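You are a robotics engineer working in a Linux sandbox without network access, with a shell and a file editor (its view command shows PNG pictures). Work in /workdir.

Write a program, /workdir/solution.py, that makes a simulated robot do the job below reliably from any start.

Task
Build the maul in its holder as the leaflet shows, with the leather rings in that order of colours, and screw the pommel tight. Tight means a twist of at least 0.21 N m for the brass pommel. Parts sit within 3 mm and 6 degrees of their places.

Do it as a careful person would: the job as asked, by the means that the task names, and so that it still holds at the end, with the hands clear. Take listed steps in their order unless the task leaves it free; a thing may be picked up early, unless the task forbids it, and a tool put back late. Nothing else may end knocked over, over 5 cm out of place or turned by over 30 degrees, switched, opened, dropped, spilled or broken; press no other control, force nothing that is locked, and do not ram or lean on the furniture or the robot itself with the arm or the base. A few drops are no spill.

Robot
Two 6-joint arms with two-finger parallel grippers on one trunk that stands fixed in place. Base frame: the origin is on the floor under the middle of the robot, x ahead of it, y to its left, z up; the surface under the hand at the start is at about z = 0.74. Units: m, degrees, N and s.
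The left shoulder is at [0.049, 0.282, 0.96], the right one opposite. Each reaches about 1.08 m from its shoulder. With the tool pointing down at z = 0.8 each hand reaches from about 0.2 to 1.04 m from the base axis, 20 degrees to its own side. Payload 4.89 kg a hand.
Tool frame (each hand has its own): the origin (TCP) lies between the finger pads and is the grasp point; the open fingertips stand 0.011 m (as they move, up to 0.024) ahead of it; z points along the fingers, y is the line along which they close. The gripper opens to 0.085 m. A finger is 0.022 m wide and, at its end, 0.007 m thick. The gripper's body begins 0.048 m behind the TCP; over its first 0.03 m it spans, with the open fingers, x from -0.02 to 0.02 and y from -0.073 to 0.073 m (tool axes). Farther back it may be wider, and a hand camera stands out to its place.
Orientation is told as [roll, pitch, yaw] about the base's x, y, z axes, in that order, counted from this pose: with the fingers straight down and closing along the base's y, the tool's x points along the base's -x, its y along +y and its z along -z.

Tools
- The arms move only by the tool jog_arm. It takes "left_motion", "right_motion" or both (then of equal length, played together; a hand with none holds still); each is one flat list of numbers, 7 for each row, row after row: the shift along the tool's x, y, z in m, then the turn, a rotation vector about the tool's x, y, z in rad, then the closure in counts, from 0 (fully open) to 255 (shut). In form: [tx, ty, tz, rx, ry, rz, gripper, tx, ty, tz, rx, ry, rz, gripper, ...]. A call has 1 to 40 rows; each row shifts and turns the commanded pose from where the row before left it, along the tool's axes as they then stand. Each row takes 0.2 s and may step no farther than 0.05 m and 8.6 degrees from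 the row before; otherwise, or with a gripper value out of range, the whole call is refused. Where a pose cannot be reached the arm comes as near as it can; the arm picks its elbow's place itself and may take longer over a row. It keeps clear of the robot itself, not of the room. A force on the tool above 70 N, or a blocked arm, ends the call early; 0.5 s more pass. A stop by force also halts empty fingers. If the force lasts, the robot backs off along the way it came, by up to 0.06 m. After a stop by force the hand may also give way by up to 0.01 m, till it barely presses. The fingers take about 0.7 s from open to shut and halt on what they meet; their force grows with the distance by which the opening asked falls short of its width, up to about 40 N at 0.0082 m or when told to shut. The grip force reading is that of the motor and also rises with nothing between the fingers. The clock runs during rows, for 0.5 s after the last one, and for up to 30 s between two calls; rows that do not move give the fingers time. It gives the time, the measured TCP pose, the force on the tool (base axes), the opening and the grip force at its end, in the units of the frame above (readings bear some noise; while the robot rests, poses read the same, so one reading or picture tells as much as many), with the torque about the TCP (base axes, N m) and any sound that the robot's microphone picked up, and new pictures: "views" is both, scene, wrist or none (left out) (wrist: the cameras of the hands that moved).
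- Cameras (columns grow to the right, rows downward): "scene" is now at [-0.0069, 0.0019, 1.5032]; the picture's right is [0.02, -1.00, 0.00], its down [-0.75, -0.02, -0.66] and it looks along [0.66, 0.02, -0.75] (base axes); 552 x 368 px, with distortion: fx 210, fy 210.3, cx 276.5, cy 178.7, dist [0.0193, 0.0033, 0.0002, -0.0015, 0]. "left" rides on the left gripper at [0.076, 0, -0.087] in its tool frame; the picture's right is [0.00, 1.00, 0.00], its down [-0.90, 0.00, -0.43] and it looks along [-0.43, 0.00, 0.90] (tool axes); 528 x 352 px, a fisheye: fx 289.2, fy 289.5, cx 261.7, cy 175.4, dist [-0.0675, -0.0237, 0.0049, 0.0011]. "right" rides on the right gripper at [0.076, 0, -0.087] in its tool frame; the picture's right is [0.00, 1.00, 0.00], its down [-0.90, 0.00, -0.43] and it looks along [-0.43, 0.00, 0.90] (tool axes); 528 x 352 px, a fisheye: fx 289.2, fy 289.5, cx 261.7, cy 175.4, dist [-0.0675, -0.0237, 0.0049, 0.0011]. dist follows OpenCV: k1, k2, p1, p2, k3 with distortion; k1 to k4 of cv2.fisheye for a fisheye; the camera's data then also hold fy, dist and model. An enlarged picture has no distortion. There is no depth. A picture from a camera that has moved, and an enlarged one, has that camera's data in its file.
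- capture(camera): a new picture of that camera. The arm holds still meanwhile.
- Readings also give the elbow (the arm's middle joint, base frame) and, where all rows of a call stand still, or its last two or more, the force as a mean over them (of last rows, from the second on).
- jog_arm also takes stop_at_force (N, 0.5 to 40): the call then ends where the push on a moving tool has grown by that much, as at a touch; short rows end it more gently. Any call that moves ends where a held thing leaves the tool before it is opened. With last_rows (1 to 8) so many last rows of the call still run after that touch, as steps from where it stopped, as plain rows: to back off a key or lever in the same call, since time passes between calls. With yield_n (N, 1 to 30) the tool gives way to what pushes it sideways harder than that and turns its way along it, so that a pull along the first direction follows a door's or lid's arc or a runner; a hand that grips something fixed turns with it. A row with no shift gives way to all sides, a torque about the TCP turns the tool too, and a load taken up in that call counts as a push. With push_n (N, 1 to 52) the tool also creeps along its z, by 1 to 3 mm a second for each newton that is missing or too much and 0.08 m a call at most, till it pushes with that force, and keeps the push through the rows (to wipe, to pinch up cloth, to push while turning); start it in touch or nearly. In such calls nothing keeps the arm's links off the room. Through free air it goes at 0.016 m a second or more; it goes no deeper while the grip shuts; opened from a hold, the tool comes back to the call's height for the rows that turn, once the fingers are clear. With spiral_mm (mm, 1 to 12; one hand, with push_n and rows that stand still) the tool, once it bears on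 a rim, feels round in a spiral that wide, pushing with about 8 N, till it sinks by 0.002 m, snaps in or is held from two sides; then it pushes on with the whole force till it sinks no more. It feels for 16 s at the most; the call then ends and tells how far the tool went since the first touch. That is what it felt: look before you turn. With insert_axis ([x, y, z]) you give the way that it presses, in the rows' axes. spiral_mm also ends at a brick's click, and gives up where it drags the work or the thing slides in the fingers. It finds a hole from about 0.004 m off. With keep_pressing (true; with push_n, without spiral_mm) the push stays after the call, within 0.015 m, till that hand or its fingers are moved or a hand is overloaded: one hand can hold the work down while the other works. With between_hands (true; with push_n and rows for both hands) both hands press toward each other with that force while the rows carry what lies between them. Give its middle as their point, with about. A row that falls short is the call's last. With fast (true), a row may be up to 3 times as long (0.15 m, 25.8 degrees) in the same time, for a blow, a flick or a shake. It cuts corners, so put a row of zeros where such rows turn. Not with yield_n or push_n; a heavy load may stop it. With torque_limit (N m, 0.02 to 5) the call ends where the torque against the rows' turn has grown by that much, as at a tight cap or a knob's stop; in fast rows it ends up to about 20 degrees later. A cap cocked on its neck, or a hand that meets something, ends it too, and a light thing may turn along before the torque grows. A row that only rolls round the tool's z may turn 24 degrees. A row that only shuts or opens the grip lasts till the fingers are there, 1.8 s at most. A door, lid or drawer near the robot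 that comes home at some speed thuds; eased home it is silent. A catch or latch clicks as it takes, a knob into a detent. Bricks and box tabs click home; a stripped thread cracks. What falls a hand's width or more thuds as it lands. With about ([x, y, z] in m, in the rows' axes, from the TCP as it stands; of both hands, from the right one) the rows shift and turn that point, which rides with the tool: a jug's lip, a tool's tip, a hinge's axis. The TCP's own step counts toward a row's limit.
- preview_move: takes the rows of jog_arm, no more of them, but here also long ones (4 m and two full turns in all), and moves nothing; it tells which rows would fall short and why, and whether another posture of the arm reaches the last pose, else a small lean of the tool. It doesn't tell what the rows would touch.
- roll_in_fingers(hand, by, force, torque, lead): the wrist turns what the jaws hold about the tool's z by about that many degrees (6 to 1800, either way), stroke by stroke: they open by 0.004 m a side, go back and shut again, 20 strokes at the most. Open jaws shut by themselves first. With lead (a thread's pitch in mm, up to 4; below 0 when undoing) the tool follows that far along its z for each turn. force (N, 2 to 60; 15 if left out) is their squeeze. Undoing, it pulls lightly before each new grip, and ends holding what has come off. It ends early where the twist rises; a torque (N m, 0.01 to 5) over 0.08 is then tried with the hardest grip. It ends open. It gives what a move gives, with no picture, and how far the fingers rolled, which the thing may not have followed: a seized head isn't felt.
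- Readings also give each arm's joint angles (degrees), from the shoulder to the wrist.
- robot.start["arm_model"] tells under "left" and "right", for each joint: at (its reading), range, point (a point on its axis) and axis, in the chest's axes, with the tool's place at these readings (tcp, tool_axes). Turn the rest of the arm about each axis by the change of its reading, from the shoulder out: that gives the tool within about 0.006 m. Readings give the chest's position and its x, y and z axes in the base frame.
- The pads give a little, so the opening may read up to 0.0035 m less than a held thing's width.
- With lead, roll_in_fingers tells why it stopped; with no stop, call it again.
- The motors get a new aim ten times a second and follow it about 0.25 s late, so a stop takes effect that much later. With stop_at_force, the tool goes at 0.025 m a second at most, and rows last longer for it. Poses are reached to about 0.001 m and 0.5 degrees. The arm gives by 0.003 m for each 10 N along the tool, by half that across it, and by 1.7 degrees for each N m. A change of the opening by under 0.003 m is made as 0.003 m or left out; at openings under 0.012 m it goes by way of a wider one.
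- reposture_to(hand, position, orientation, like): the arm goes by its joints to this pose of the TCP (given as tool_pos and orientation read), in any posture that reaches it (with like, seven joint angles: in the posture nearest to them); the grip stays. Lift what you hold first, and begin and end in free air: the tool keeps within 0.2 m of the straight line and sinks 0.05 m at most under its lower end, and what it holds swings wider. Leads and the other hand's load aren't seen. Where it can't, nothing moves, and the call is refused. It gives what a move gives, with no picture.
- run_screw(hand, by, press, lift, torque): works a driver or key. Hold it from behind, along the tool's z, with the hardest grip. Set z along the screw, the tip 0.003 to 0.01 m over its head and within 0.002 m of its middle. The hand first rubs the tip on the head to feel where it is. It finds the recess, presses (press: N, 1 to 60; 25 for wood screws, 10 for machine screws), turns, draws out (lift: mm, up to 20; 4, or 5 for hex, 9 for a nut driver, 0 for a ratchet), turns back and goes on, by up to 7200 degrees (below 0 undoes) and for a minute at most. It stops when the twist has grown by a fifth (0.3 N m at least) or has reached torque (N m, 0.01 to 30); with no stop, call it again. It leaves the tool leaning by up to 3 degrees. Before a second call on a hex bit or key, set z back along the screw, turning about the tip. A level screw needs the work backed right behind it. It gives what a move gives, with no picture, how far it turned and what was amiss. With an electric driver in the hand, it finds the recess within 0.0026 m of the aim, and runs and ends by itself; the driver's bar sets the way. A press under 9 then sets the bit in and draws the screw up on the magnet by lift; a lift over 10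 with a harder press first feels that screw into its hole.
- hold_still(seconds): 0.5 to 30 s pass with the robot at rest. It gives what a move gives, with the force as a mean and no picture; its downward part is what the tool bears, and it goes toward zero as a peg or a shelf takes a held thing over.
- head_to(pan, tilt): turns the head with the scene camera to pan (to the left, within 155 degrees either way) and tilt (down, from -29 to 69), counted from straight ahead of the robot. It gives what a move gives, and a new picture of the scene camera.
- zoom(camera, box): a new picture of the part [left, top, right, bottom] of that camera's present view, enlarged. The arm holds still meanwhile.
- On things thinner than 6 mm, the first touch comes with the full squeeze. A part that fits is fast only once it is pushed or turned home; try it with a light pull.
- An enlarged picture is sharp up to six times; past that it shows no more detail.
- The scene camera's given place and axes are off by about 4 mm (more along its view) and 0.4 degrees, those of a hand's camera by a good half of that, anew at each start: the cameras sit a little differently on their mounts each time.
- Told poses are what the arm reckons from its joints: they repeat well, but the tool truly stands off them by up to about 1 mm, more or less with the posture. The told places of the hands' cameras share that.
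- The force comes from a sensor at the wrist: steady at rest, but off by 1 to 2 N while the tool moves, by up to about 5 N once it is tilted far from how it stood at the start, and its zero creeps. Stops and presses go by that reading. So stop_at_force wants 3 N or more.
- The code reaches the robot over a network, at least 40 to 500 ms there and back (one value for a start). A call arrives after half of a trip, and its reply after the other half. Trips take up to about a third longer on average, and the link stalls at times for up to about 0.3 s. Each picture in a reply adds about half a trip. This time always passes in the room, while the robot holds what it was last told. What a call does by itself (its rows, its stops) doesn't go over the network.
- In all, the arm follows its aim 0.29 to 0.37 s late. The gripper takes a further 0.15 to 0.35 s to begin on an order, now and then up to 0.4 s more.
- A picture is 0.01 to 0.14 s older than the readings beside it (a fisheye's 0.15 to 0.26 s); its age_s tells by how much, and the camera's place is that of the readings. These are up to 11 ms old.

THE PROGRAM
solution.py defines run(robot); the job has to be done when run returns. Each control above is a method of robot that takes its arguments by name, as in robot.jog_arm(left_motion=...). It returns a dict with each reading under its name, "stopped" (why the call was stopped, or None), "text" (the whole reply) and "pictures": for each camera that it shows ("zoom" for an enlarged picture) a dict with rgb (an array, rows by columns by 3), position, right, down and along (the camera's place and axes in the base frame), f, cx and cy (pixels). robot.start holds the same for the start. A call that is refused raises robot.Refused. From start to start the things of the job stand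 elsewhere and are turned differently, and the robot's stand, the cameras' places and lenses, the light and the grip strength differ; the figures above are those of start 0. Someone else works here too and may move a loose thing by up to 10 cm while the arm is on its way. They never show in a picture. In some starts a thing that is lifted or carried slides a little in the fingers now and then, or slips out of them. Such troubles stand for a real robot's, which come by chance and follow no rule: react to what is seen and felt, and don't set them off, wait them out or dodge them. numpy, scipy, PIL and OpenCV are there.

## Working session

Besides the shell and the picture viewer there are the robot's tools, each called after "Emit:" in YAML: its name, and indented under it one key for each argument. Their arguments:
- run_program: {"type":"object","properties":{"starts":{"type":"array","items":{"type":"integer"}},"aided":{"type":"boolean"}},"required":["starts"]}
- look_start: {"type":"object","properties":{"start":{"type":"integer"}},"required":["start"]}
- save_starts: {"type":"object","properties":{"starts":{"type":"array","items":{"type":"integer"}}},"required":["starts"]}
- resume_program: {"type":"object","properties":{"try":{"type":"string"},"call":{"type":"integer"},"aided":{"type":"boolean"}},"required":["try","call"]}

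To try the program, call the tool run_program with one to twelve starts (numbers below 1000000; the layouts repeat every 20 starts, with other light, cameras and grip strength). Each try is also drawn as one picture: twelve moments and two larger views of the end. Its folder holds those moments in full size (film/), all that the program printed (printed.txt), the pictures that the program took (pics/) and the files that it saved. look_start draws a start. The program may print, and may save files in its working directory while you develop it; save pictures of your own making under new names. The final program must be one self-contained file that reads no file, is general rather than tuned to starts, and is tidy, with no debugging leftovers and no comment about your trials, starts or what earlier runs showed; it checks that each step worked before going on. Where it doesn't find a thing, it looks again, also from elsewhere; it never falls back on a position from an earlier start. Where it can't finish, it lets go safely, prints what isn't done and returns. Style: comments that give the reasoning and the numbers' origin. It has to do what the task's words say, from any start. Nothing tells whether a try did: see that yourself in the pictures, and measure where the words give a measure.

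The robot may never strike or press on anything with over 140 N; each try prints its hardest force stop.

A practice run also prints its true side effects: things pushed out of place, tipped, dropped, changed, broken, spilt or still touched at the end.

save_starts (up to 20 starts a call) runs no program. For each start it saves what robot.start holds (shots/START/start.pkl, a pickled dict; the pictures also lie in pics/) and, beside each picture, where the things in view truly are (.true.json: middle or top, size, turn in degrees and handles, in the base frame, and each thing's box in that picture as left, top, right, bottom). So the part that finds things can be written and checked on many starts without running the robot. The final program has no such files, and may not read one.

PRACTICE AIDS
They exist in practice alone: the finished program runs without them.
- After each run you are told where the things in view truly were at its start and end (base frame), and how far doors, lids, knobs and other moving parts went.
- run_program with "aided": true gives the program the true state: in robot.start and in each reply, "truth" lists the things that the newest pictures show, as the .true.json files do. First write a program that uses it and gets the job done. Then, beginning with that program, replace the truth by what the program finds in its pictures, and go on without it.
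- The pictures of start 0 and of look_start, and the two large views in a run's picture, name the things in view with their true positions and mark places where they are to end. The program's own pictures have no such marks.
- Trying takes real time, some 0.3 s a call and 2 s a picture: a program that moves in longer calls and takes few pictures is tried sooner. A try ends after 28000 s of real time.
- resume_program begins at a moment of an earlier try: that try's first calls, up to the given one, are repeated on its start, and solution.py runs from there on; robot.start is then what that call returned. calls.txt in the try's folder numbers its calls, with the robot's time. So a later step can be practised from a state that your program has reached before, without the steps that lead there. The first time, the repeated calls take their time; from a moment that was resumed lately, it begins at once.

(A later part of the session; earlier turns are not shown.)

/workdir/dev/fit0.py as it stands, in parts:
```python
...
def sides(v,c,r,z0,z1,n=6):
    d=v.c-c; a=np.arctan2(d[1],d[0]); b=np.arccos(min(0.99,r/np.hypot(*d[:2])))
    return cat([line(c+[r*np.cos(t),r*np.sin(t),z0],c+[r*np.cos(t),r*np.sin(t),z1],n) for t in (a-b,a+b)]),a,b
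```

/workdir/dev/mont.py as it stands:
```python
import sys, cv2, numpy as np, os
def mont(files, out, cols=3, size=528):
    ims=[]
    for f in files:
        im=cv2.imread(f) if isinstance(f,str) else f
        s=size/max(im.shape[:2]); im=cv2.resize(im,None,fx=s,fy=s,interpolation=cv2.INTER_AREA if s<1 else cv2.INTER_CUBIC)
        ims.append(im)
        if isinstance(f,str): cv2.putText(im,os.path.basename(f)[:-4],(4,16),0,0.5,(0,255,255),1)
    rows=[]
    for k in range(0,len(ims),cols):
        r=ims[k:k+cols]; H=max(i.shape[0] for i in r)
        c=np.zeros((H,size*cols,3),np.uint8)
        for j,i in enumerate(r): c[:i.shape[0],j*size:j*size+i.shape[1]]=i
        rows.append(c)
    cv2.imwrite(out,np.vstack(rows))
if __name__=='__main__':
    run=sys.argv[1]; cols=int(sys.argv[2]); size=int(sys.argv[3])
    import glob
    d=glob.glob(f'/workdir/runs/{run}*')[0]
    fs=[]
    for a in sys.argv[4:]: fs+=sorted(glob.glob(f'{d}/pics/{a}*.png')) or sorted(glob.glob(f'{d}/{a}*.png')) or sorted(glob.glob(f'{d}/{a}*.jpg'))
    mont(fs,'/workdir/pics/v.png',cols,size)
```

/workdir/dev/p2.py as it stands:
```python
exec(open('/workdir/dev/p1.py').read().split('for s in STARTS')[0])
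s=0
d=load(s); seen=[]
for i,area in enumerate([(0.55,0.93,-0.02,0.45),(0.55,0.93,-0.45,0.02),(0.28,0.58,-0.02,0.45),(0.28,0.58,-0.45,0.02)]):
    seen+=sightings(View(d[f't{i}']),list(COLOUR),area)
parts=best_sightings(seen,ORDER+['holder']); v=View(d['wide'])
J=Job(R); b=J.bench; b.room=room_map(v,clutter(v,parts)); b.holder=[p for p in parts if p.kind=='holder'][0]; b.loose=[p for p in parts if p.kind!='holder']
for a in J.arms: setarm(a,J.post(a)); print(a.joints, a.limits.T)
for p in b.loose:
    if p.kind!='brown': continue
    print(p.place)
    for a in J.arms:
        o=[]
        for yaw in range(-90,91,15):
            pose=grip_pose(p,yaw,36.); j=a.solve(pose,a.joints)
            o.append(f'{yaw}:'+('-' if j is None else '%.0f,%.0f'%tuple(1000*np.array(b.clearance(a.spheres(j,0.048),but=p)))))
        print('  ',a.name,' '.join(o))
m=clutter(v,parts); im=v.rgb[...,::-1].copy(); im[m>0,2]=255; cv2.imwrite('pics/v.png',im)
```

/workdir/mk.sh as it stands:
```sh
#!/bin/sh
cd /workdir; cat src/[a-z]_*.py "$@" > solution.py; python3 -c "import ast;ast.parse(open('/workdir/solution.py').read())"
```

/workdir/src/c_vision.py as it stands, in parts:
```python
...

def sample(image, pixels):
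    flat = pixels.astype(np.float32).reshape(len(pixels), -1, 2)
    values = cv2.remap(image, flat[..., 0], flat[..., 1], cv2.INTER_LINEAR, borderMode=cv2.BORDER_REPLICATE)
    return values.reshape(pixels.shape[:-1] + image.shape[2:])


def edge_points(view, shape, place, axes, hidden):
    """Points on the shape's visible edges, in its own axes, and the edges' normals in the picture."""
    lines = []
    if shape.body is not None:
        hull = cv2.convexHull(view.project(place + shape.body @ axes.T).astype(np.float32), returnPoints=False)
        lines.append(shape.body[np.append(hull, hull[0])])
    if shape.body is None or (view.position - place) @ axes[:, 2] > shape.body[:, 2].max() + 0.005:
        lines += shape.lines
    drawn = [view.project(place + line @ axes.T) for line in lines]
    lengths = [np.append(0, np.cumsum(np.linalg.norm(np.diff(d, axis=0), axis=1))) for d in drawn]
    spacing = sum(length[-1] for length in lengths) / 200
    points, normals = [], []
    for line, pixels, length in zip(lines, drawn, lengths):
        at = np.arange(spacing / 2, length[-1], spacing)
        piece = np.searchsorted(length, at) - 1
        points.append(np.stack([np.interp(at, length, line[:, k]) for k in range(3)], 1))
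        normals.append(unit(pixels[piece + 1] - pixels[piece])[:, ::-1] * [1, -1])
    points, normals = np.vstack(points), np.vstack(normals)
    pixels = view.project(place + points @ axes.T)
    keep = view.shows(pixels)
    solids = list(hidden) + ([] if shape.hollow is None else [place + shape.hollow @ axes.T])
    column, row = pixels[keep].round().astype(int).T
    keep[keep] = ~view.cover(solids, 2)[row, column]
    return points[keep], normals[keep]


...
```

Emit:
run_program:
  starts: [0,1,2,3]

```text
start 0: the program crashed; ended at 14 s after 13 calls; force stops 0; side effects: none; picture: runs/013_start0/film.png
truly, at the start (base frame, m): core rod middle [0.671, 0.141, 0.84], turned -3.0 degrees; maul head middle [0.557, 0.194, 0.771], turned -12.0 degrees; brass ferrule middle [0.684, -0.113, 0.746], turned 171.0 degrees; leather ring middle [0.607, -0.087, 0.745], turned -33.0 degrees; leather ring middle [0.525, -0.035, 0.745], turned -28.0 degrees; leather ring middle [0.587, -0.174, 0.745], turned -97.0 degrees; leather ring middle [0.64, 0.242, 0.745], turned 89.0 degrees; leather ring middle [0.75, -0.012, 0.745], turned -103.0 degrees; leather ring middle [0.465, 0.081, 0.745], turned -145.0 degrees; leather ring middle [0.739, -0.236, 0.745], turned -126.0 degrees; leather ring middle [0.659, -0.257, 0.745], turned 123.0 degrees; leather ring middle [0.488, 0.218, 0.745], turned 24.0 degrees; brass pommel middle [0.648, -0.189, 0.752], turned 16.0 degrees; pony jaw middle [0.558, -0.389, 0.831], turned -90.0 degrees; silver concho middle [0.705, 0.332, 0.762], turned 90.0 degrees; pony jaw middle [0.48, -0.389, 0.831], turned -90.0 degrees
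truly, at the end (base frame, m): core rod middle [0.671, 0.141, 0.84], turned -3.0 degrees; maul head middle [0.557, 0.194, 0.771], turned -12.0 degrees; brass ferrule middle [0.684, -0.113, 0.746], turned 171.0 degrees; leather ring middle [0.607, -0.087, 0.745], turned -33.0 degrees; leather ring middle [0.525, -0.035, 0.745], turned -28.0 degrees; leather ring middle [0.587, -0.174, 0.745], turned -97.0 degrees; leather ring middle [0.64, 0.242, 0.745], turned 89.0 degrees; leather ring middle [0.75, -0.012, 0.745], turned -103.0 degrees; leather ring middle [0.465, 0.081, 0.745], turned -145.0 degrees; leather ring middle [0.739, -0.236, 0.745], turned -126.0 degrees; leather ring middle [0.659, -0.257, 0.745], turned 123.0 degrees; leather ring middle [0.488, 0.218, 0.745], turned 24.0 degrees; brass pommel middle [0.648, -0.189, 0.752], turned 16.0 degrees; pony jaw middle [0.558, -0.389, 0.831], turned -90.0 degrees; pony jaw middle [0.48, -0.389, 0.831], turned -90.0 degrees; spacer block middle [0.402, -0.395, 0.793], turned -90.0 degrees
Traceback (most recent call last):
  File "solution.py", line 1197, in run
    try: _run(robot)
         ~~~~^^^^^^^
  File "solution.py", line 1131, in run
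    job.build()
    ~~~~~~~~~^^
  File "solution.py", line 1109, in build
    self.survey()
    ~~~~~~~~~~~^^
  File "solution.py", line 1191, in g
    return f(self,*a,**k)
  File "solution.py", line 828, in survey
    seen += sightings(view, set(wanted), (*AREA[:2], *ys))
            ~~~~~~~~~^^^^^^^^^^^^^^^^^^^^^^^^^^^^^^^^^^^^^
  File "solution.py", line 1172, in sightings
    try: r=_sightings(view,*a,**k)
           ~~~~~~~~~~^^^^^^^^^^^^^
  File "solution.py", line 601, in sightings
    score = sample(alike, view.project(grid[:, None] + face)).mean(1)
            ~~~~~~^^^^^^^^^^^^^^^^^^^^^^^^^^^^^^^^^^^^^^^^^^^
  File "solution.py", line 237, in sample
    values = cv2.remap(image, flat[..., 0], flat[..., 1], cv2.INTER_LINEAR, borderMode=cv2.BORDER_REPLICATE)
cv2.error: OpenCV(4.12.0) /io/opencv/modules/imgproc/src/imgwarp.cpp:1713: error: (-215:Assertion failed) dst.cols < SHRT_MAX && dst.rows < SHRT_MAX && src.cols < SHRT_MAX && src.rows < SHRT_MAX in function 'remap'

start 1: the program crashed; ended at 19 s after 13 calls; force stops 0; side effects: none; picture: runs/013_start1/film.png
truly, at the start (base frame, m): core rod middle [0.414, 0.009, 0.84], turned 80.0 degrees; maul head middle [0.743, 0.034, 0.771], turned -123.0 degrees; brass ferrule middle [0.532, 0.152, 0.746], turned 37.0 degrees; leather ring middle [0.686, -0.124, 0.745], turned -115.0 degrees; leather ring middle [0.56, -0.093, 0.745], turned 101.0 degrees; leather ring middle [0.574, 0.275, 0.745], turned -178.0 degrees; leather ring middle [0.715, 0.359, 0.745], turned -32.0 degrees; leather ring middle [0.564, 0.01, 0.745], turned 112.0 degrees; leather ring middle [0.433, 0.197, 0.745], turned 143.0 degrees; leather ring middle [0.491, -0.096, 0.745], turned -158.0 degrees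; leather ring middle [0.66, 0.288, 0.745], turned 100.0 degrees; leather ring middle [0.766, 0.29, 0.745], turned -102.0 degrees; brass pommel middle [0.625, -0.016, 0.752], turned 1.0 degrees; pony jaw middle [0.558, -0.289, 0.831], turned -90.0 degrees; pony jaw middle [0.48, -0.289, 0.831], turned -90.0 degrees; silver concho middle [0.705, 0.432, 0.762], turned 90.0 degrees
truly, at the end (base frame, m): core rod middle [0.414, 0.009, 0.84], turned 80.0 degrees; maul head middle [0.743, 0.034, 0.771], turned -123.0 degrees; brass ferrule middle [0.532, 0.152, 0.746], turned 37.0 degrees; leather ring middle [0.686, -0.124, 0.745], turned -115.0 degrees; leather ring middle [0.56, -0.093, 0.745], turned 101.0 degrees; leather ring middle [0.574, 0.275, 0.745], turned -178.0 degrees; leather ring middle [0.715, 0.359, 0.745], turned -32.0 degrees; leather ring middle [0.564, 0.01, 0.745], turned 112.0 degrees; leather ring middle [0.433, 0.197, 0.745], turned 143.0 degrees; leather ring middle [0.491, -0.096, 0.745], turned -158.0 degrees; leather ring middle [0.66, 0.288, 0.745], turned 100.0 degrees; leather ring middle [0.766, 0.29, 0.745], turned -102.0 degrees; brass pommel middle [0.625, -0.016, 0.752], turned 1.0 degrees; pony jaw middle [0.558, -0.289, 0.831], turned -90.0 degrees; pony jaw middle [0.48, -0.289, 0.831], turned -90.0 degrees; spacer block middle [0.402, -0.295, 0.793], turned -90.0 degrees
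Traceback (most recent call last):
  File "solution.py", line 1197, in run
    try: _run(robot)
         ~~~~^^^^^^^
  File "solution.py", line 1131, in run
    job.build()
    ~~~~~~~~~^^
  File "solution.py", line 1109, in build
    self.survey()
    ~~~~~~~~~~~^^
  File "solution.py", line 1191, in g
    return f(self,*a,**k)
  File "solution.py", line 828, in survey
    seen += sightings(view, set(wanted), (*AREA[:2], *ys))
            ~~~~~~~~~^^^^^^^^^^^^^^^^^^^^^^^^^^^^^^^^^^^^^
  File "solution.py", line 1172, in sightings
    try: r=_sightings(view,*a,**k)
           ~~~~~~~~~~^^^^^^^^^^^^^
  File "solution.py", line 601, in sightings
    score = sample(alike, view.project(grid[:, None] + face)).mean(1)
            ~~~~~~^^^^^^^^^^^^^^^^^^^^^^^^^^^^^^^^^^^^^^^^^^^
  File "solution.py", line 237, in sample
    values = cv2.remap(image, flat[..., 0], flat[..., 1], cv2.INTER_LINEAR, borderMode=cv2.BORDER_REPLICATE)
cv2.error: OpenCV(4.12.0) /io/opencv/modules/imgproc/src/imgwarp.cpp:1713: error: (-215:Assertion failed) dst.cols < SHRT_MAX && dst.rows < SHRT_MAX && src.cols < SHRT_MAX && src.rows < SHRT_MAX in function 'remap'

start 2: the program crashed; ended at 15 s after 13 calls; force stops 0; side effects: none; picture: runs/013_start2/film.png
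truly, at the start (base frame, m): core rod middle [0.719, 0.164, 0.84], turned 60.0 degrees; maul head middle [0.459, 0.054, 0.771], turned -146.0 degrees; brass ferrule middle [0.364, -0.186, 0.746], turned 61.0 degrees; leather ring middle [0.604, 0.19, 0.745], turned 5.0 degrees; leather ring middle [0.429, 0.179, 0.745], turned -170.0 degrees; leather ring middle [0.637, -0.043, 0.745], turned 136.0 degrees; leather ring middle [0.72, 0.043, 0.745], turned -124.0 degrees; leather ring middle [0.449, -0.133, 0.745], turned 155.0 degrees; leather ring middle [0.561, 0.295, 0.745], turned -96.0 degrees; leather ring middle [0.564, -0.078, 0.745], turned 22.0 degrees; leather ring middle [0.55, -0.138, 0.745], turned -119.0 degrees; leather ring middle [0.557, -0.016, 0.745], turned 77.0 degrees; brass pommel middle [0.552, 0.198, 0.752], turned -86.0 degrees; pony jaw middle [0.508, -0.339, 0.831], turned -90.0 degrees; pony jaw middle [0.43, -0.339, 0.831], turned -90.0 degrees; silver concho middle [0.655, 0.382, 0.762], turned 90.0 degrees
truly, at the end (base frame, m): core rod middle [0.719, 0.164, 0.84], turned 60.0 degrees; maul head middle [0.459, 0.054, 0.771], turned -146.0 degrees; brass ferrule middle [0.364, -0.186, 0.746], turned 61.0 degrees; leather ring middle [0.604, 0.19, 0.745], turned 5.0 degrees; leather ring middle [0.429, 0.179, 0.745], turned -170.0 degrees; leather ring middle [0.637, -0.043, 0.745], turned 136.0 degrees; leather ring middle [0.72, 0.043, 0.745], turned -124.0 degrees; leather ring middle [0.449, -0.133, 0.745], turned 155.0 degrees; leather ring middle [0.561, 0.295, 0.745], turned -96.0 degrees; leather ring middle [0.564, -0.078, 0.745], turned 22.0 degrees; leather ring middle [0.55, -0.138, 0.745], turned -119.0 degrees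; leather ring middle [0.557, -0.016, 0.745], turned 77.0 degrees; brass pommel middle [0.552, 0.198, 0.752], turned -86.0 degrees; pony jaw middle [0.508, -0.339, 0.831], turned -90.0 degrees; pony jaw middle [0.43, -0.339, 0.831], turned -90.0 degrees; spacer block middle [0.352, -0.345, 0.793], turned -90.0 degrees
Traceback (most recent call last):
  File "solution.py", line 1197, in run
    try: _run(robot)
         ~~~~^^^^^^^
  File "solution.py", line 1131, in run
    job.build()
    ~~~~~~~~~^^
  File "solution.py", line 1109, in build
    self.survey()
    ~~~~~~~~~~~^^
  File "solution.py", line 1191, in g
    return f(self,*a,**k)
  File "solution.py", line 828, in survey
    seen += sightings(view, set(wanted), (*AREA[:2], *ys))
            ~~~~~~~~~^^^^^^^^^^^^^^^^^^^^^^^^^^^^^^^^^^^^^
  File "solution.py", line 1172, in sightings
    try: r=_sightings(view,*a,**k)
           ~~~~~~~~~~^^^^^^^^^^^^^
  File "solution.py", line 601, in sightings
    score = sample(alike, view.project(grid[:, None] + face)).mean(1)
            ~~~~~~^^^^^^^^^^^^^^^^^^^^^^^^^^^^^^^^^^^^^^^^^^^
  File "solution.py", line 237, in sample
    values = cv2.remap(image, flat[..., 0], flat[..., 1], cv2.INTER_LINEAR, borderMode=cv2.BORDER_REPLICATE)
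cv2.error: OpenCV(4.12.0) /io/opencv/modules/imgproc/src/imgwarp.cpp:1713: error: (-215:Assertion failed) dst.cols < SHRT_MAX && dst.rows < SHRT_MAX && src.cols < SHRT_MAX && src.rows < SHRT_MAX in function 'remap'

start 3: the program crashed; ended at 15 s after 13 calls; force stops 0; side effects: none; picture: runs/013_start3/film.png
truly, at the start (base frame, m): core rod middle [0.354, -0.226, 0.84], turned -106.0 degrees; maul head middle [0.656, -0.096, 0.771], turned 32.0 degrees; brass ferrule middle [0.751, -0.222, 0.746], turned -53.0 degrees; leather ring middle [0.679, -0.264, 0.745], turned -54.0 degrees; leather ring middle [0.721, 0.029, 0.745], turned 180.0 degrees; leather ring middle [0.656, 0.173, 0.745], turned -169.0 degrees; leather ring middle [0.468, 0.029, 0.745], turned -6.0 degrees; leather ring middle [0.566, -0.18, 0.745], turned 165.0 degrees; leather ring middle [0.42, 0.165, 0.745], turned -7.0 degrees; leather ring middle [0.477, -0.074, 0.745], turned 49.0 degrees; leather ring middle [0.482, 0.167, 0.745], turned -139.0 degrees; leather ring middle [0.691, 0.108, 0.745], turned 45.0 degrees; brass pommel middle [0.737, -0.083, 0.752], turned 153.0 degrees; pony jaw middle [0.508, -0.389, 0.831], turned -90.0 degrees; pony jaw middle [0.43, -0.389, 0.831], turned -90.0 degrees; spacer block middle [0.352, -0.395, 0.793], turned -90.0 degrees
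truly, at the end (base frame, m): core rod middle [0.354, -0.226, 0.84], turned -106.0 degrees; maul head middle [0.656, -0.096, 0.771], turned 32.0 degrees; brass ferrule middle [0.751, -0.222, 0.746], turned -53.0 degrees; leather ring middle [0.679, -0.264, 0.745], turned -54.0 degrees; leather ring middle [0.721, 0.029, 0.745], turned 180.0 degrees; leather ring middle [0.656, 0.173, 0.745], turned -169.0 degrees; leather ring middle [0.468, 0.029, 0.745], turned -6.0 degrees; leather ring middle [0.566, -0.18, 0.745], turned 165.0 degrees; leather ring middle [0.42, 0.165, 0.745], turned -7.0 degrees; leather ring middle [0.477, -0.074, 0.745], turned 49.0 degrees; leather ring middle [0.482, 0.167, 0.745], turned -139.0 degrees; leather ring middle [0.691, 0.108, 0.745], turned 45.0 degrees; brass pommel middle [0.737, -0.083, 0.752], turned 153.0 degrees; pony jaw middle [0.508, -0.389, 0.831], turned -90.0 degrees; pony jaw middle [0.43, -0.389, 0.831], turned -90.0 degrees; spacer block middle [0.352, -0.395, 0.793], turned -90.0 degrees
Traceback (most recent call last):
  File "solution.py", line 1197, in run
    try: _run(robot)
         ~~~~^^^^^^^
  File "solution.py", line 1131, in run
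    job.build()
    ~~~~~~~~~^^
  File "solution.py", line 1109, in build
    self.survey()
    ~~~~~~~~~~~^^
  File "solution.py", line 1191, in g
    return f(self,*a,**k)
  File "solution.py", line 828, in survey
    seen += sightings(view, set(wanted), (*AREA[:2], *ys))
            ~~~~~~~~~^^^^^^^^^^^^^^^^^^^^^^^^^^^^^^^^^^^^^
  File "solution.py", line 1172, in sightings
    try: r=_sightings(view,*a,**k)
           ~~~~~~~~~~^^^^^^^^^^^^^
  File "solution.py", line 601, in sightings
    score = sample(alike, view.project(grid[:, None] + face)).mean(1)
            ~~~~~~^^^^^^^^^^^^^^^^^^^^^^^^^^^^^^^^^^^^^^^^^^^
  File "solution.py", line 237, in sample
    values = cv2.remap(image, flat[..., 0], flat[..., 1], cv2.INTER_LINEAR, borderMode=cv2.BORDER_REPLICATE)
cv2.error: OpenCV(4.12.0) /io/opencv/modules/imgproc/src/imgwarp.cpp:1713: error: (-215:Assertion failed) dst.cols < SHRT_MAX && dst.rows < SHRT_MAX && src.cols < SHRT_MAX && src.rows < SHRT_MAX in function 'remap'
```

```bash
cd /workdir && python3 - <<'EOF'
p='src/c_vision.py'; s=open(p).read()
old=s[s.index('def sample(image'):s.index('def edge_points')]
new='''def sample(image, pixels):
    """The image's values at these pixels; they are folded into rows, as OpenCV limits a map's sides."""
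    count = pixels.size // 2
    folded = np.resize(pixels.astype(np.float32), (count // 1024 + 1, 1024, 2))
    values = cv2.remap(image, folded, None, cv2.INTER_LINEAR, borderMode=cv2.BORDER_REPLICATE)
    return values.reshape(-1, *image.shape[2:])[:count].reshape(pixels.shape[:-1] + image.shape[2:])


'''
open(p,'w').write(s.replace(old,new))
EOF
./mk.sh dev/dbg.py; timeout 100 python3 dev/p2.py | head -4
```

```text
[  8.     6.23 124.47 160.79  69.28 -31.42] [[-170.  -95.    2.  -66. -170. -175.]
 [ 170.  112.  164.  273.  170.  175.]]
[ 18.41  12.21 117.99 163.18  74.73 -22.04] [[-170.  -95.    2.  -66. -170. -175.]
 [ 170.  112.  164.  273.  170.  175.]]
```

Emit:
run_program:
  starts: [0]

```text
start 0: the program ran to its end; ended at 555 s after 237 calls; force stops 0; side effects: none; picture: runs/014_start0/film.png
truly, at the start (base frame, m): core rod middle [0.671, 0.141, 0.84], turned -3.0 degrees; maul head middle [0.557, 0.194, 0.771], turned -12.0 degrees; brass ferrule middle [0.684, -0.113, 0.746], turned 171.0 degrees; leather ring middle [0.607, -0.087, 0.745], turned -33.0 degrees; leather ring middle [0.525, -0.035, 0.745], turned -28.0 degrees; leather ring middle [0.587, -0.174, 0.745], turned -97.0 degrees; leather ring middle [0.64, 0.242, 0.745], turned 89.0 degrees; leather ring middle [0.75, -0.012, 0.745], turned -103.0 degrees; leather ring middle [0.465, 0.081, 0.745], turned -145.0 degrees; leather ring middle [0.739, -0.236, 0.745], turned -126.0 degrees; leather ring middle [0.659, -0.257, 0.745], turned 123.0 degrees; leather ring middle [0.488, 0.218, 0.745], turned 24.0 degrees; brass pommel middle [0.648, -0.189, 0.752], turned 16.0 degrees; pony jaw middle [0.558, -0.389, 0.831], turned -90.0 degrees; silver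 concho middle [0.705, 0.332, 0.762], turned 90.0 degrees; pony jaw middle [0.48, -0.389, 0.831], turned -90.0 degrees
truly, at the end (base frame, m): core rod middle [0.65, 0.031, 0.852], turned -30.0 degrees; maul head middle [0.65, 0.031, 0.796], turned -12.0 degrees; brass ferrule middle [0.65, 0.031, 0.833], turned -101.0 degrees; leather ring middle [0.65, 0.031, 0.932], turned -33.0 degrees; leather ring middle [0.65, 0.031, 0.855], turned -28.0 degrees; leather ring middle [0.65, 0.03, 0.866], turned -96.0 degrees; leather ring middle [0.65, 0.031, 0.877], turned 89.0 degrees; leather ring middle [0.65, 0.031, 0.888], turned -73.0 degrees; leather ring middle [0.65, 0.03, 0.899], turned -145.0 degrees; leather ring middle [0.65, 0.031, 0.921], turned -171.0 degrees; leather ring middle [0.65, 0.031, 0.91], turned 123.0 degrees; leather ring middle [0.65, 0.031, 0.844], turned 9.0 degrees; brass pommel middle [0.648, -0.189, 0.752], turned 16.0 degrees; pony jaw middle [0.558, -0.389, 0.831], turned -90.0 degrees; pony jaw middle [0.48, -0.389, 0.831], turned -90.0 degrees; spacer block middle [0.402, -0.395, 0.793], turned -90.0 degrees
Step 3, ferrule: the grip missed the ferrule.
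Step 13, pommel: the pommel and the rod's tip were not both seen by the left camera.
Step 13, pommel: no pommel was found within reach.
Step 13, pommel: no pommel was found within reach.
Step 13, pommel: no pommel was found within reach.
Step 13, pommel: no pommel was found within reach.
Step 13, pommel: no pommel was found within reach.
Not finished: the pommel could not be fitted. Still to do: pommel.
```

```bash
cd /workdir; L=runs/014_start0/log.txt; grep -n -- '^--\|^>>' $L | head -70 | tr '\n' ';'; echo; sed -n '/-- take ferrule/,/-- survey/p' $L | head -20; echo ......; sed -n '/-- take pommel/,$p' $L | head -32
```

```text
11:-- survey;15:-- search;24:-- take rod;29:-- set_rod left;35:-- is_seated right;38:-- take head;43:-- thread left;51:-- is_seated right;53:-- take ferrule;59:>> Step 3, ferrule: the grip missed the ferrule.;60:-- clear_hands;62:-- is_seated left;67:-- survey;72:-- search;79:-- take ferrule;84:-- thread right;93:-- is_seated left;95:-- take black;100:-- thread left;109:-- is_seated right;111:-- take brown;117:-- thread left;126:-- is_seated right;128:-- take brown;134:-- thread left;143:-- is_seated right;145:-- take red;150:-- thread left;158:-- is_seated right;160:-- take blue;165:-- thread right;174:-- is_seated left;176:-- take red;181:-- thread left;190:-- is_seated right;192:-- take brown;198:-- thread left;207:-- is_seated right;209:-- take brown;215:-- thread left;224:-- is_seated right;226:-- take black;232:-- thread left;241:-- is_seated right;243:-- take pommel;249:-- thread left;256:>> Step 13, pommel: the pommel and the rod's tip were not both seen by the left camera.;257:-- clear_hands;258:-- put_back left;264:-- survey;268:-- search;275:-- take pommel;276:>> Step 13, pommel: no pommel was found within reach.;277:-- clear_hands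;278:-- survey;281:-- search;288:-- take pommel;289:>> Step 13, pommel: no pommel was found within reach.;290:-- clear_hands;291:-- survey;294:-- search;301:-- take pommel;302:>> Step 13, pommel: no pommel was found within reach.;303:-- clear_hands;304:-- survey;307:-- search;314:-- take pommel;315:>> Step 13, pommel: no pommel was found within reach.;316:-- clear_hands;317:-- survey;
-- take ferrule
#43 94.1 jog_ r [ 519.3 -439.7 1120.4] [0.1, -0.1, 0.1] F [0.0, 0.0, 0.9] T [-0.01, 0.01, 0.01] w 0.0752 0.1   
#44 98.5 jog_ l [ 680.6 -108.1  837.2] [0.0, -36.2, -44.9] F [2.5, 0.1, 1.7] T [0.14, 0.39, -0.12] w 0.0537 0.1   
   fit016 ferrule sup 0.93 at [ 685.04 -112.75  740.39] d [-0.74 -0.02  0.39] rot [0. 0. 0.]
#46 102.8 jog_ l [ 680.4 -108.3  766.9] [0.0, -36.2, -44.9] F [2.3, 0.6, 1.2] T [0.07, 0.32, -0.14] w 0.0537 0.0 {'stop_at_force': 6.0}  
#47 104.6 jog_ l [ 680.4 -108.3  766.9] [0.0, -36.2, -44.9] F [2.18, 0.4, 1.41] T [0.09, 0.34, -0.14] w 0.0304 0.2   
>> Step 3, ferrule: the grip missed the ferrule.
-- clear_hands
#48 107.5 jog_ l [ 680.4 -108.4  992. ] [0.0, -36.2, -44.9] F [1.9, -0.6, 1.3] T [0.18, 0.29, -0.07] w 0.0537 0.1   
-- is_seated left
#49 111.3 jog_ l [566.5 115.2 981.4] [0.1, -36.0, -45.0] F [2.7, -0.6, 2.0] T [0.26, 0.42, -0.09] w 0.0757 0.1   
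   fit017 ferrule sup 0.13 at [653.24  32.79 822.73] d [ 2.15  2.45 -3.91] rot [0. 0. 0.]
#51 115.0 jog_ r [565.3 -54.6 980.9] [0.1, -35.9, 44.8] F [-0.1, -2.0, 1.2] T [0.19, 0.01, 0.12] w 0.0752 0.0   
   fit018 ferrule sup 0.07 at [653.38  28.08 824.33] d [ 2.28 -2.26 -2.3 ] rot [0. 0. 0.]
-- survey
-- take ferrule
#64 143.7 jog_ r [ 763.7 -152.3  836.1] [0.0, -36.1, -45.2] F [0.1, -0.3, 0.0] T [0.01, 0.0, 0.02] w 0.0532 0.1   
   fit019 ferrule sup 0.96 at [ 768.64 -154.8   740.39] d [0.61 0.36 0.39] rot [0. 0. 0.]
#66 148.1 jog_ r [ 763.9 -149.6  767.8] [0.0, -36.0, -45.2] F [0.1, -0.4, 0.6] T [0.06, 0.03, 0.05] w 0.0532 0.2 {'stop_at_force': 6.0}  
#67 150.4 jog_ r [ 763.9 -149.5  767.9] [0.1, -36.1, -45.2] F [-0.09, -0.61, 2.04] T [0.01, 0.04, 0.05] w 0.0387 38.8   
......
-- take pommel
#178 446.5 jog_ r [ 519.1 -439.9 1120.9] [-0.2, 0.1, -0.1] F [-0.4, -0.1, 0.0] T [0.01, -0.04, 0.0] w 0.0757 0.0   
#179 450.5 jog_ l [ 647.9 -188.5  837.3] [-0.2, 0.0, -44.9] F [0.9, -0.6, 1.0] T [0.06, 0.14, 0.01] w 0.0451 0.0   
   fit079 pommel sup 0.95 at [ 648.85 -188.62  741.48] d [ 0.8  -0.18  1.48] rot [0. 0. 0.]
#181 454.8 jog_ l [ 648.5 -189.   769.6] [-0.2, 0.0, -44.9] F [1.2, -0.2, 2.0] T [0.02, 0.16, 0.02] w 0.0451 0.1 {'stop_at_force': 6.0}  
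#182 457.4 jog_ l [ 648.6 -188.9  769.6] [-0.2, 0.0, -44.9] F [1.5, 0.01, 2.14] T [0.02, 0.22, 0.03] w 0.0317 39.4   
-- thread left
#183 461.7 jog_ l [ 650.8   29.5 1007.5] [0.3, 0.1, -44.9] F [1.08, -0.14, -0.42] T [0.05, 0.09, 0.01] w 0.0317 39.7   
#184 465.2 jog_ r [565.5 -54.8 981.4] [-0.2, -36.1, 45.1] F [-0.1, -1.1, 1.4] T [0.07, 0.04, 0.09] w 0.0757 0.1   
   fit080 pommel sup 0.97 at [647.81  27.42 978.15] d [-3.44 -2.73 -1.14] rot [ 0.15  0.15 -0.  ]
   fit081 other sup 0.83 at [650.37  31.22 950.85] d [-0.73  0.87 -0.28] rot [0. 0. 0.]
   fit082 pommel sup 0.97 at [650.97  29.87 978.53] d [3.16 2.45 0.38] rot [0. 0. 0.]
   fit083 other sup 0.00 at [651.09  30.35 951.13] d [0. 0. 0.] rot [0. 0. 0.]
>> Step 13, pommel: the pommel and the rod's tip were not both seen by the left camera.
-- clear_hands
-- put_back left
#187 467.0 jog_ l [ 650.8   29.9 1008.5] [0.2, 0.1, -44.9] F [1.0, 0.0, -0.7] T [-0.01, 0.14, 0.0] w 0.0317 39.3   
#188 470.4 jog_ r [ 519.6 -439.8 1120.6] [-0.1, 0.1, 0.1] F [0.2, 0.0, 0.2] T [0.0, 0.04, 0.0] w 0.0757 0.1   
#189 474.5 jog_ l [ 648.4 -189.6  800. ] [0.0, 0.0, -44.9] F [1.3, -0.3, -0.2] T [0.04, 0.2, 0.01] w 0.0317 39.2   
#190 478.8 jog_ l [ 648.9 -188.9  769.9] [-0.1, 0.0, -44.9] F [1.3, -0.2, 3.0] T [0.01, 0.2, 0.02] w 0.0317 39.9 {'stop_at_force': 4.0} stopped in row 16 (left hand): the force on the tool changed by as much as was asked; the commanded pose now lies on the row's line, as far along as the tool got ["stopped in row 16 (left hand): the force on the tool changed by as much as was asked; the commanded pose now lies on the row's line, as far along as the tool got"]
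#191 481.7 jog_ l [ 648.3 -188.7  990.9] [0.0, 0.0, -44.9] F [1.4, -0.9, 1.0] T [0.11, 0.2, 0.0] w 0.046 0.2   
-- survey
#192 486.4 jog_ l [ 520.1  440.3 1119.9] [0.0, -0.1, 0.1] F [0.5, -0.5, 1.2] T [0.06, 0.06, 0.01] w 0.046 0.1   
   seen pommel(866,-124)1.00 pommel(650,-190)1.00 pommel(650,-190)1.00
   seen pommel(711,366)0.77
-- search
#196 490.8 jog_ l [ 679.3  199.7 1100.3] [0.1, 0.0, 0.0] F [0.4, 0.4, 1.1] T [-0.06, 0.06, 0.02] w 0.0847 0.1   
   seen 
#198 493.8 jog_ l [ 520.   439.6 1120.3] [0.0, -0.1, 0.0] F [1.3, 0.1, 0.8] T [-0.01, 0.17, 0.0] w 0.0847 0.0   
#199 497.3 jog_ r [ 679.3 -199.6 1099.4] [-0.1, 0.1, 0.1] F [-0.1, -0.2, -0.5] T [0.03, -0.02, 0.01] w 0.0851 0.0   
   seen pommel(648,-189)1.00
#201 500.3 jog_ r [ 520.3 -440.  1120.5] [-0.1, 0.1, 0.1] F [0.1, 0.6, 0.1] T [-0.08, 0.02, -0.01] w 0.0851 0.0   
```

```bash
cd /workdir && L=runs/014_start0/log.txt; sed -n 1,52p $L | cut -c1-250; python3 dev/mont.py 014_start0 3 420 fit080 fit081 fit082 fit083 fit079 fit016; ls runs/014_start0/pics | head -30 | tr '\n' ' '
```

```text
#1 2.3 jog_ l [ 520.6  439.8 1119.6] [-0.1, -0.1, 0.2] F [0.9, -1.1, 0.5] T [0.15, 0.12, 0.0] w 0.0851 0.0   
#2 4.2 jog_ l [ 520.6  439.7 1119.6] [-0.1, -0.1, 0.2] F [0.82, -1.07, 0.4] T [0.17, 0.11, -0.01] w 0.0651 0.0   
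   fit001 pads sup 0.98 at [ 517.91  439.78 1120.38] d [-2.69  0.08  0.78] rot [ 0.06  0.   -0.08]
#4 6.4 jog_ l [ 520.6  439.7 1119.6] [-0.1, -0.1, 0.2] F [0.81, -1.06, 0.37] T [0.17, 0.09, 0.0] w 0.0352 0.1   
   fit002 pads sup 1.00 at [ 517.87  439.79 1120.62] d [-2.73  0.09  1.02] rot [ 0.03  0.   -0.04]
#6 8.7 jog_ r [ 520.  -440.  1120.1] [0.0, -0.1, 0.1] F [-0.3, 0.2, 0.8] T [-0.02, -0.04, -0.01] w 0.0851 0.0   
#7 10.5 jog_ r [ 520.2 -440.  1120. ] [0.0, 0.0, 0.1] F [-0.31, 0.07, 0.64] T [0.0, -0.07, 0.0] w 0.0651 0.2   
   fit003 pads sup 1.00 at [ 519.7  -439.4  1122.13] d [-0.5   0.6   2.13] rot [ 0.05  0.   -0.07]
#9 12.4 jog_ r [ 520.2 -440.  1120. ] [0.0, 0.0, 0.1] F [-0.32, 0.04, 0.63] T [0.0, -0.04, -0.01] w 0.0352 0.1   
   fit004 pads sup 1.00 at [ 519.8  -439.38 1121.99] d [-0.4   0.62  1.99] rot [ 0.06  0.   -0.08]
-- survey
#11 13.8 head r [ 520.2 -440.  1120. ] [0.0, 0.0, 0.1] F [-0.6, 0.1, 0.5] T [0.0, -0.07, -0.01] w 0.0352 0.0 {'pan': 0, 'tilt': 50}  
   seen blue(753,1)0.95 brown(743,-223)0.93 brown(590,-163)0.89 brown(663,-245)0.93 brown(527,-24)0.82 ferrule(687,-101)0.96 black(610,-76)0.85 black(875,-113)0.74 pommel(868,-111)1.00 pommel(652,-177)1.00
   seen head(557,205)0.71 red(641,256)0.94 red(466,92)0.89 blue(753,1)0.94 brown(526,-24)0.81 brown(622,82)0.68 ferrule(673,154)0.94 black(489,230)0.85 black(871,204)0.69 pommel(712,378)0.76 holder(652,43)1.00 rod(673,154)0.90
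-- search
#15 20.7 jog_ l [ 678.9  199.3 1100. ] [0.2, 0.2, -0.3] F [0.6, -0.4, 0.3] T [0.05, 0.1, 0.01] w 0.0851 0.0   
   seen head(557,193)0.82 red(641,242)1.00 blue(751,-11)0.94 holder(651,30)0.97 rod(671,140)0.93
#17 24.8 jog_ l [ 519.3  439.6 1120.1] [0.2, 0.1, -0.3] F [1.0, -0.9, 0.2] T [0.13, 0.13, 0.0] w 0.0851 0.0   
#18 28.7 jog_ r [ 680.5 -199.9 1100. ] [0.0, 0.0, 0.1] F [-0.1, -1.5, 0.3] T [0.2, -0.01, 0.0] w 0.0851 0.1   
   seen blue(749,-12)0.93 brown(738,-235)0.89 brown(659,-256)0.98 brown(524,-35)0.94 brown(586,-174)1.00 ferrule(684,-113)0.92 black(607,-87)0.86 black(844,-109)0.75 black(840,-116)0.66 pommel(648,-189)1.00 holder(649,31)0.96
#20 32.9 jog_ r [ 519.5 -439.6 1120.4] [0.0, -0.1, 0.1] F [0.1, -0.3, 0.7] T [0.06, 0.04, 0.0] w 0.0851 0.1   
#21 37.6 jog_ l [ 652.5   42.2 1012.4] [-0.2, 0.1, -44.9] F [0.8, 0.0, 0.2] T [-0.01, 0.12, 0.0] w 0.0752 0.0   
   fit005 holder sup 0.96 at [651.09  30.35 752.13] d [ -1.37 -12.21   0.13] rot [ 0.    0.   -0.08]
-- take rod
#23 40.5 jog_ l [671.1 140.5 993.2] [-0.2, 0.0, -44.8] F [0.5, -0.9, 0.5] T [0.13, 0.06, 0.01] w 0.0405 0.2   
   fit006 rod sup 0.99 at [671.24 140.83 740.15] d [-0.06  0.43  0.15] rot [0.   0.   0.34]
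#25 45.1 jog_ l [671.5 141.3 923.2] [-0.2, 0.1, -44.8] F [0.7, 0.3, 0.6] T [-0.05, 0.09, 0.03] w 0.0405 0.0 {'stop_at_force': 6.0}  
#26 47.1 jog_ l [671.5 141.3 923.3] [-0.2, 0.1, -44.8] F [0.73, 0.19, 0.65] T [-0.03, 0.09, 0.03] w 0.0099 39.9   
-- set_rod left
#27 49.4 jog_ l [651.   30.6 966.2] [0.1, -0.2, -72.1] F [0.85, -0.11, -1.35] T [-0.05, 0.09, 0.0] w 0.0099 39.9   
   fit007 rod sup 1.00 at [651.78  29.67 783.63] d [ 0.02 -0.02  0.58] rot [-0.    0.    0.06]
   fit008 other sup 0.95 at [650.6   30.38 752.  ] d [-0.49  0.04 -0.13] rot [0. 0. 0.]
#29 54.2 jog_ l [650.1  31.6 935.3] [0.1, -0.2, -72.1] F [1.4, -0.9, -1.1] T [0.09, 0.18, 0.01] w 0.0099 39.2 {'stop_at_force': 4.0} stopped in row 18 (left hand): the force on the tool changed by as much as was asked; the commanded pose now lies on 
#30 56.5 jog_ l [649.8  31.5 991.7] [0.1, -0.2, -72.1] F [0.6, -0.4, 0.3] T [0.05, 0.09, 0.0] w 0.024 0.0   
-- is_seated right
#31 60.5 jog_ r [565.2 -54.1 981.1] [-0.2, -35.8, 45.0] F [-0.7, 0.1, 1.2] T [-0.04, -0.03, -0.02] w 0.0752 0.1   
   fit009 other sup 0.88 at [650.47  31.5  951.01] d [-0.62  1.15 -0.12] rot [0. 0. 0.]
-- take head
#33 64.0 jog_ l [553.4 196.9 862.4] [-0.2, -35.9, -44.8] F [2.3, -0.8, 1.2] T [0.21, 0.32, -0.07] w 0.068 0.0   
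   fit010 head sup 0.65 at [558.07 193.01 739.77] d [ 0.94 -0.13 -0.23] rot [0. 0. 0.]
#35 68.3 jog_ l [555.1 196.8 792.1] [-0.2, -35.9, -44.9] F [2.9, 0.2, 1.6] T [0.11, 0.43, -0.16] w 0.068 0.0 {'stop_at_force': 6.0}  
#36 70.7 jog_ l [555.1 196.8 792.2] [-0.2, -35.9, -44.8] F [2.86, 0.45, 1.93] T [0.14, 0.48, -0.18] w 0.0532 38.9   
-- thread left
#37 74.8 jog_ l [ 647.3   33.7 1032.1] [-0.2, -36.0, -44.8] F [2.37, -0.11, -0.02] T [0.09, 0.36, -0.14] w 0.0532 39.9   
   fit011 head sup 0.90 at [649.34  31.72 979.74] d [-1.    1.87  0.06] rot [0.08 0.08 0.  ]
   fit012 other sup 0.84 at [650.47  31.56 950.93] d [-0.62  1.21 -0.2 ] rot [0. 0. 0.]
   fit013 head sup 0.93 at [650.21  30.98 979.84] d [ 0.88 -0.74  0.1 ] rot [0. 0. 0.]
   fit014 other sup 0.69 at [650.84  30.81 951.24] d [-0.25  0.47  0.1 ] rot [0. 0. 0.]
#40 87.0 jog_ l [648.1  33.5 817. ] [-0.2, -36.0, -44.8] F [2.7, 0.0, 1.7] T [0.15, 0.4, -0.12] w 0.0532 39.6 {'stop_at_force': 5.0} stopped in row 20 (left hand): the force on the tool changed by as much as was asked; the commanded pose now lies on 
#41 90.3 jog_ l [566.4 114.8 981.6] [-0.2, -36.0, -44.8] F [2.9, -0.2, 1.4] T [0.16, 0.39, -0.12] w 0.0684 0.1   
-- is_seated right
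   fit015 head sup 0.59 at [650.64  31.98 763.74] d [-0.46  1.63 -0.89] rot [0. 0. 0.]
000_left.json 000_left.png 000_right.json 000_right.png 000_scene.json 000_scene.png 003_zoom.json 003_zoom.png 006_zoom.json 006_zoom.png 009_zoom.json 009_zoom.png 012_zoom.json 012_zoom.png 013_scene.json 013_scene.png 014_zoom.json 014_zoom.png 015_zoom.json 015_zoom.png 016_zoom.json 016_zoom.png 019_zoom.json 019_zoom.png 023_zoom.json 023_zoom.png 027_zoom.json 027_zoom.png 029_zoom.json 029_zoom.png 
```

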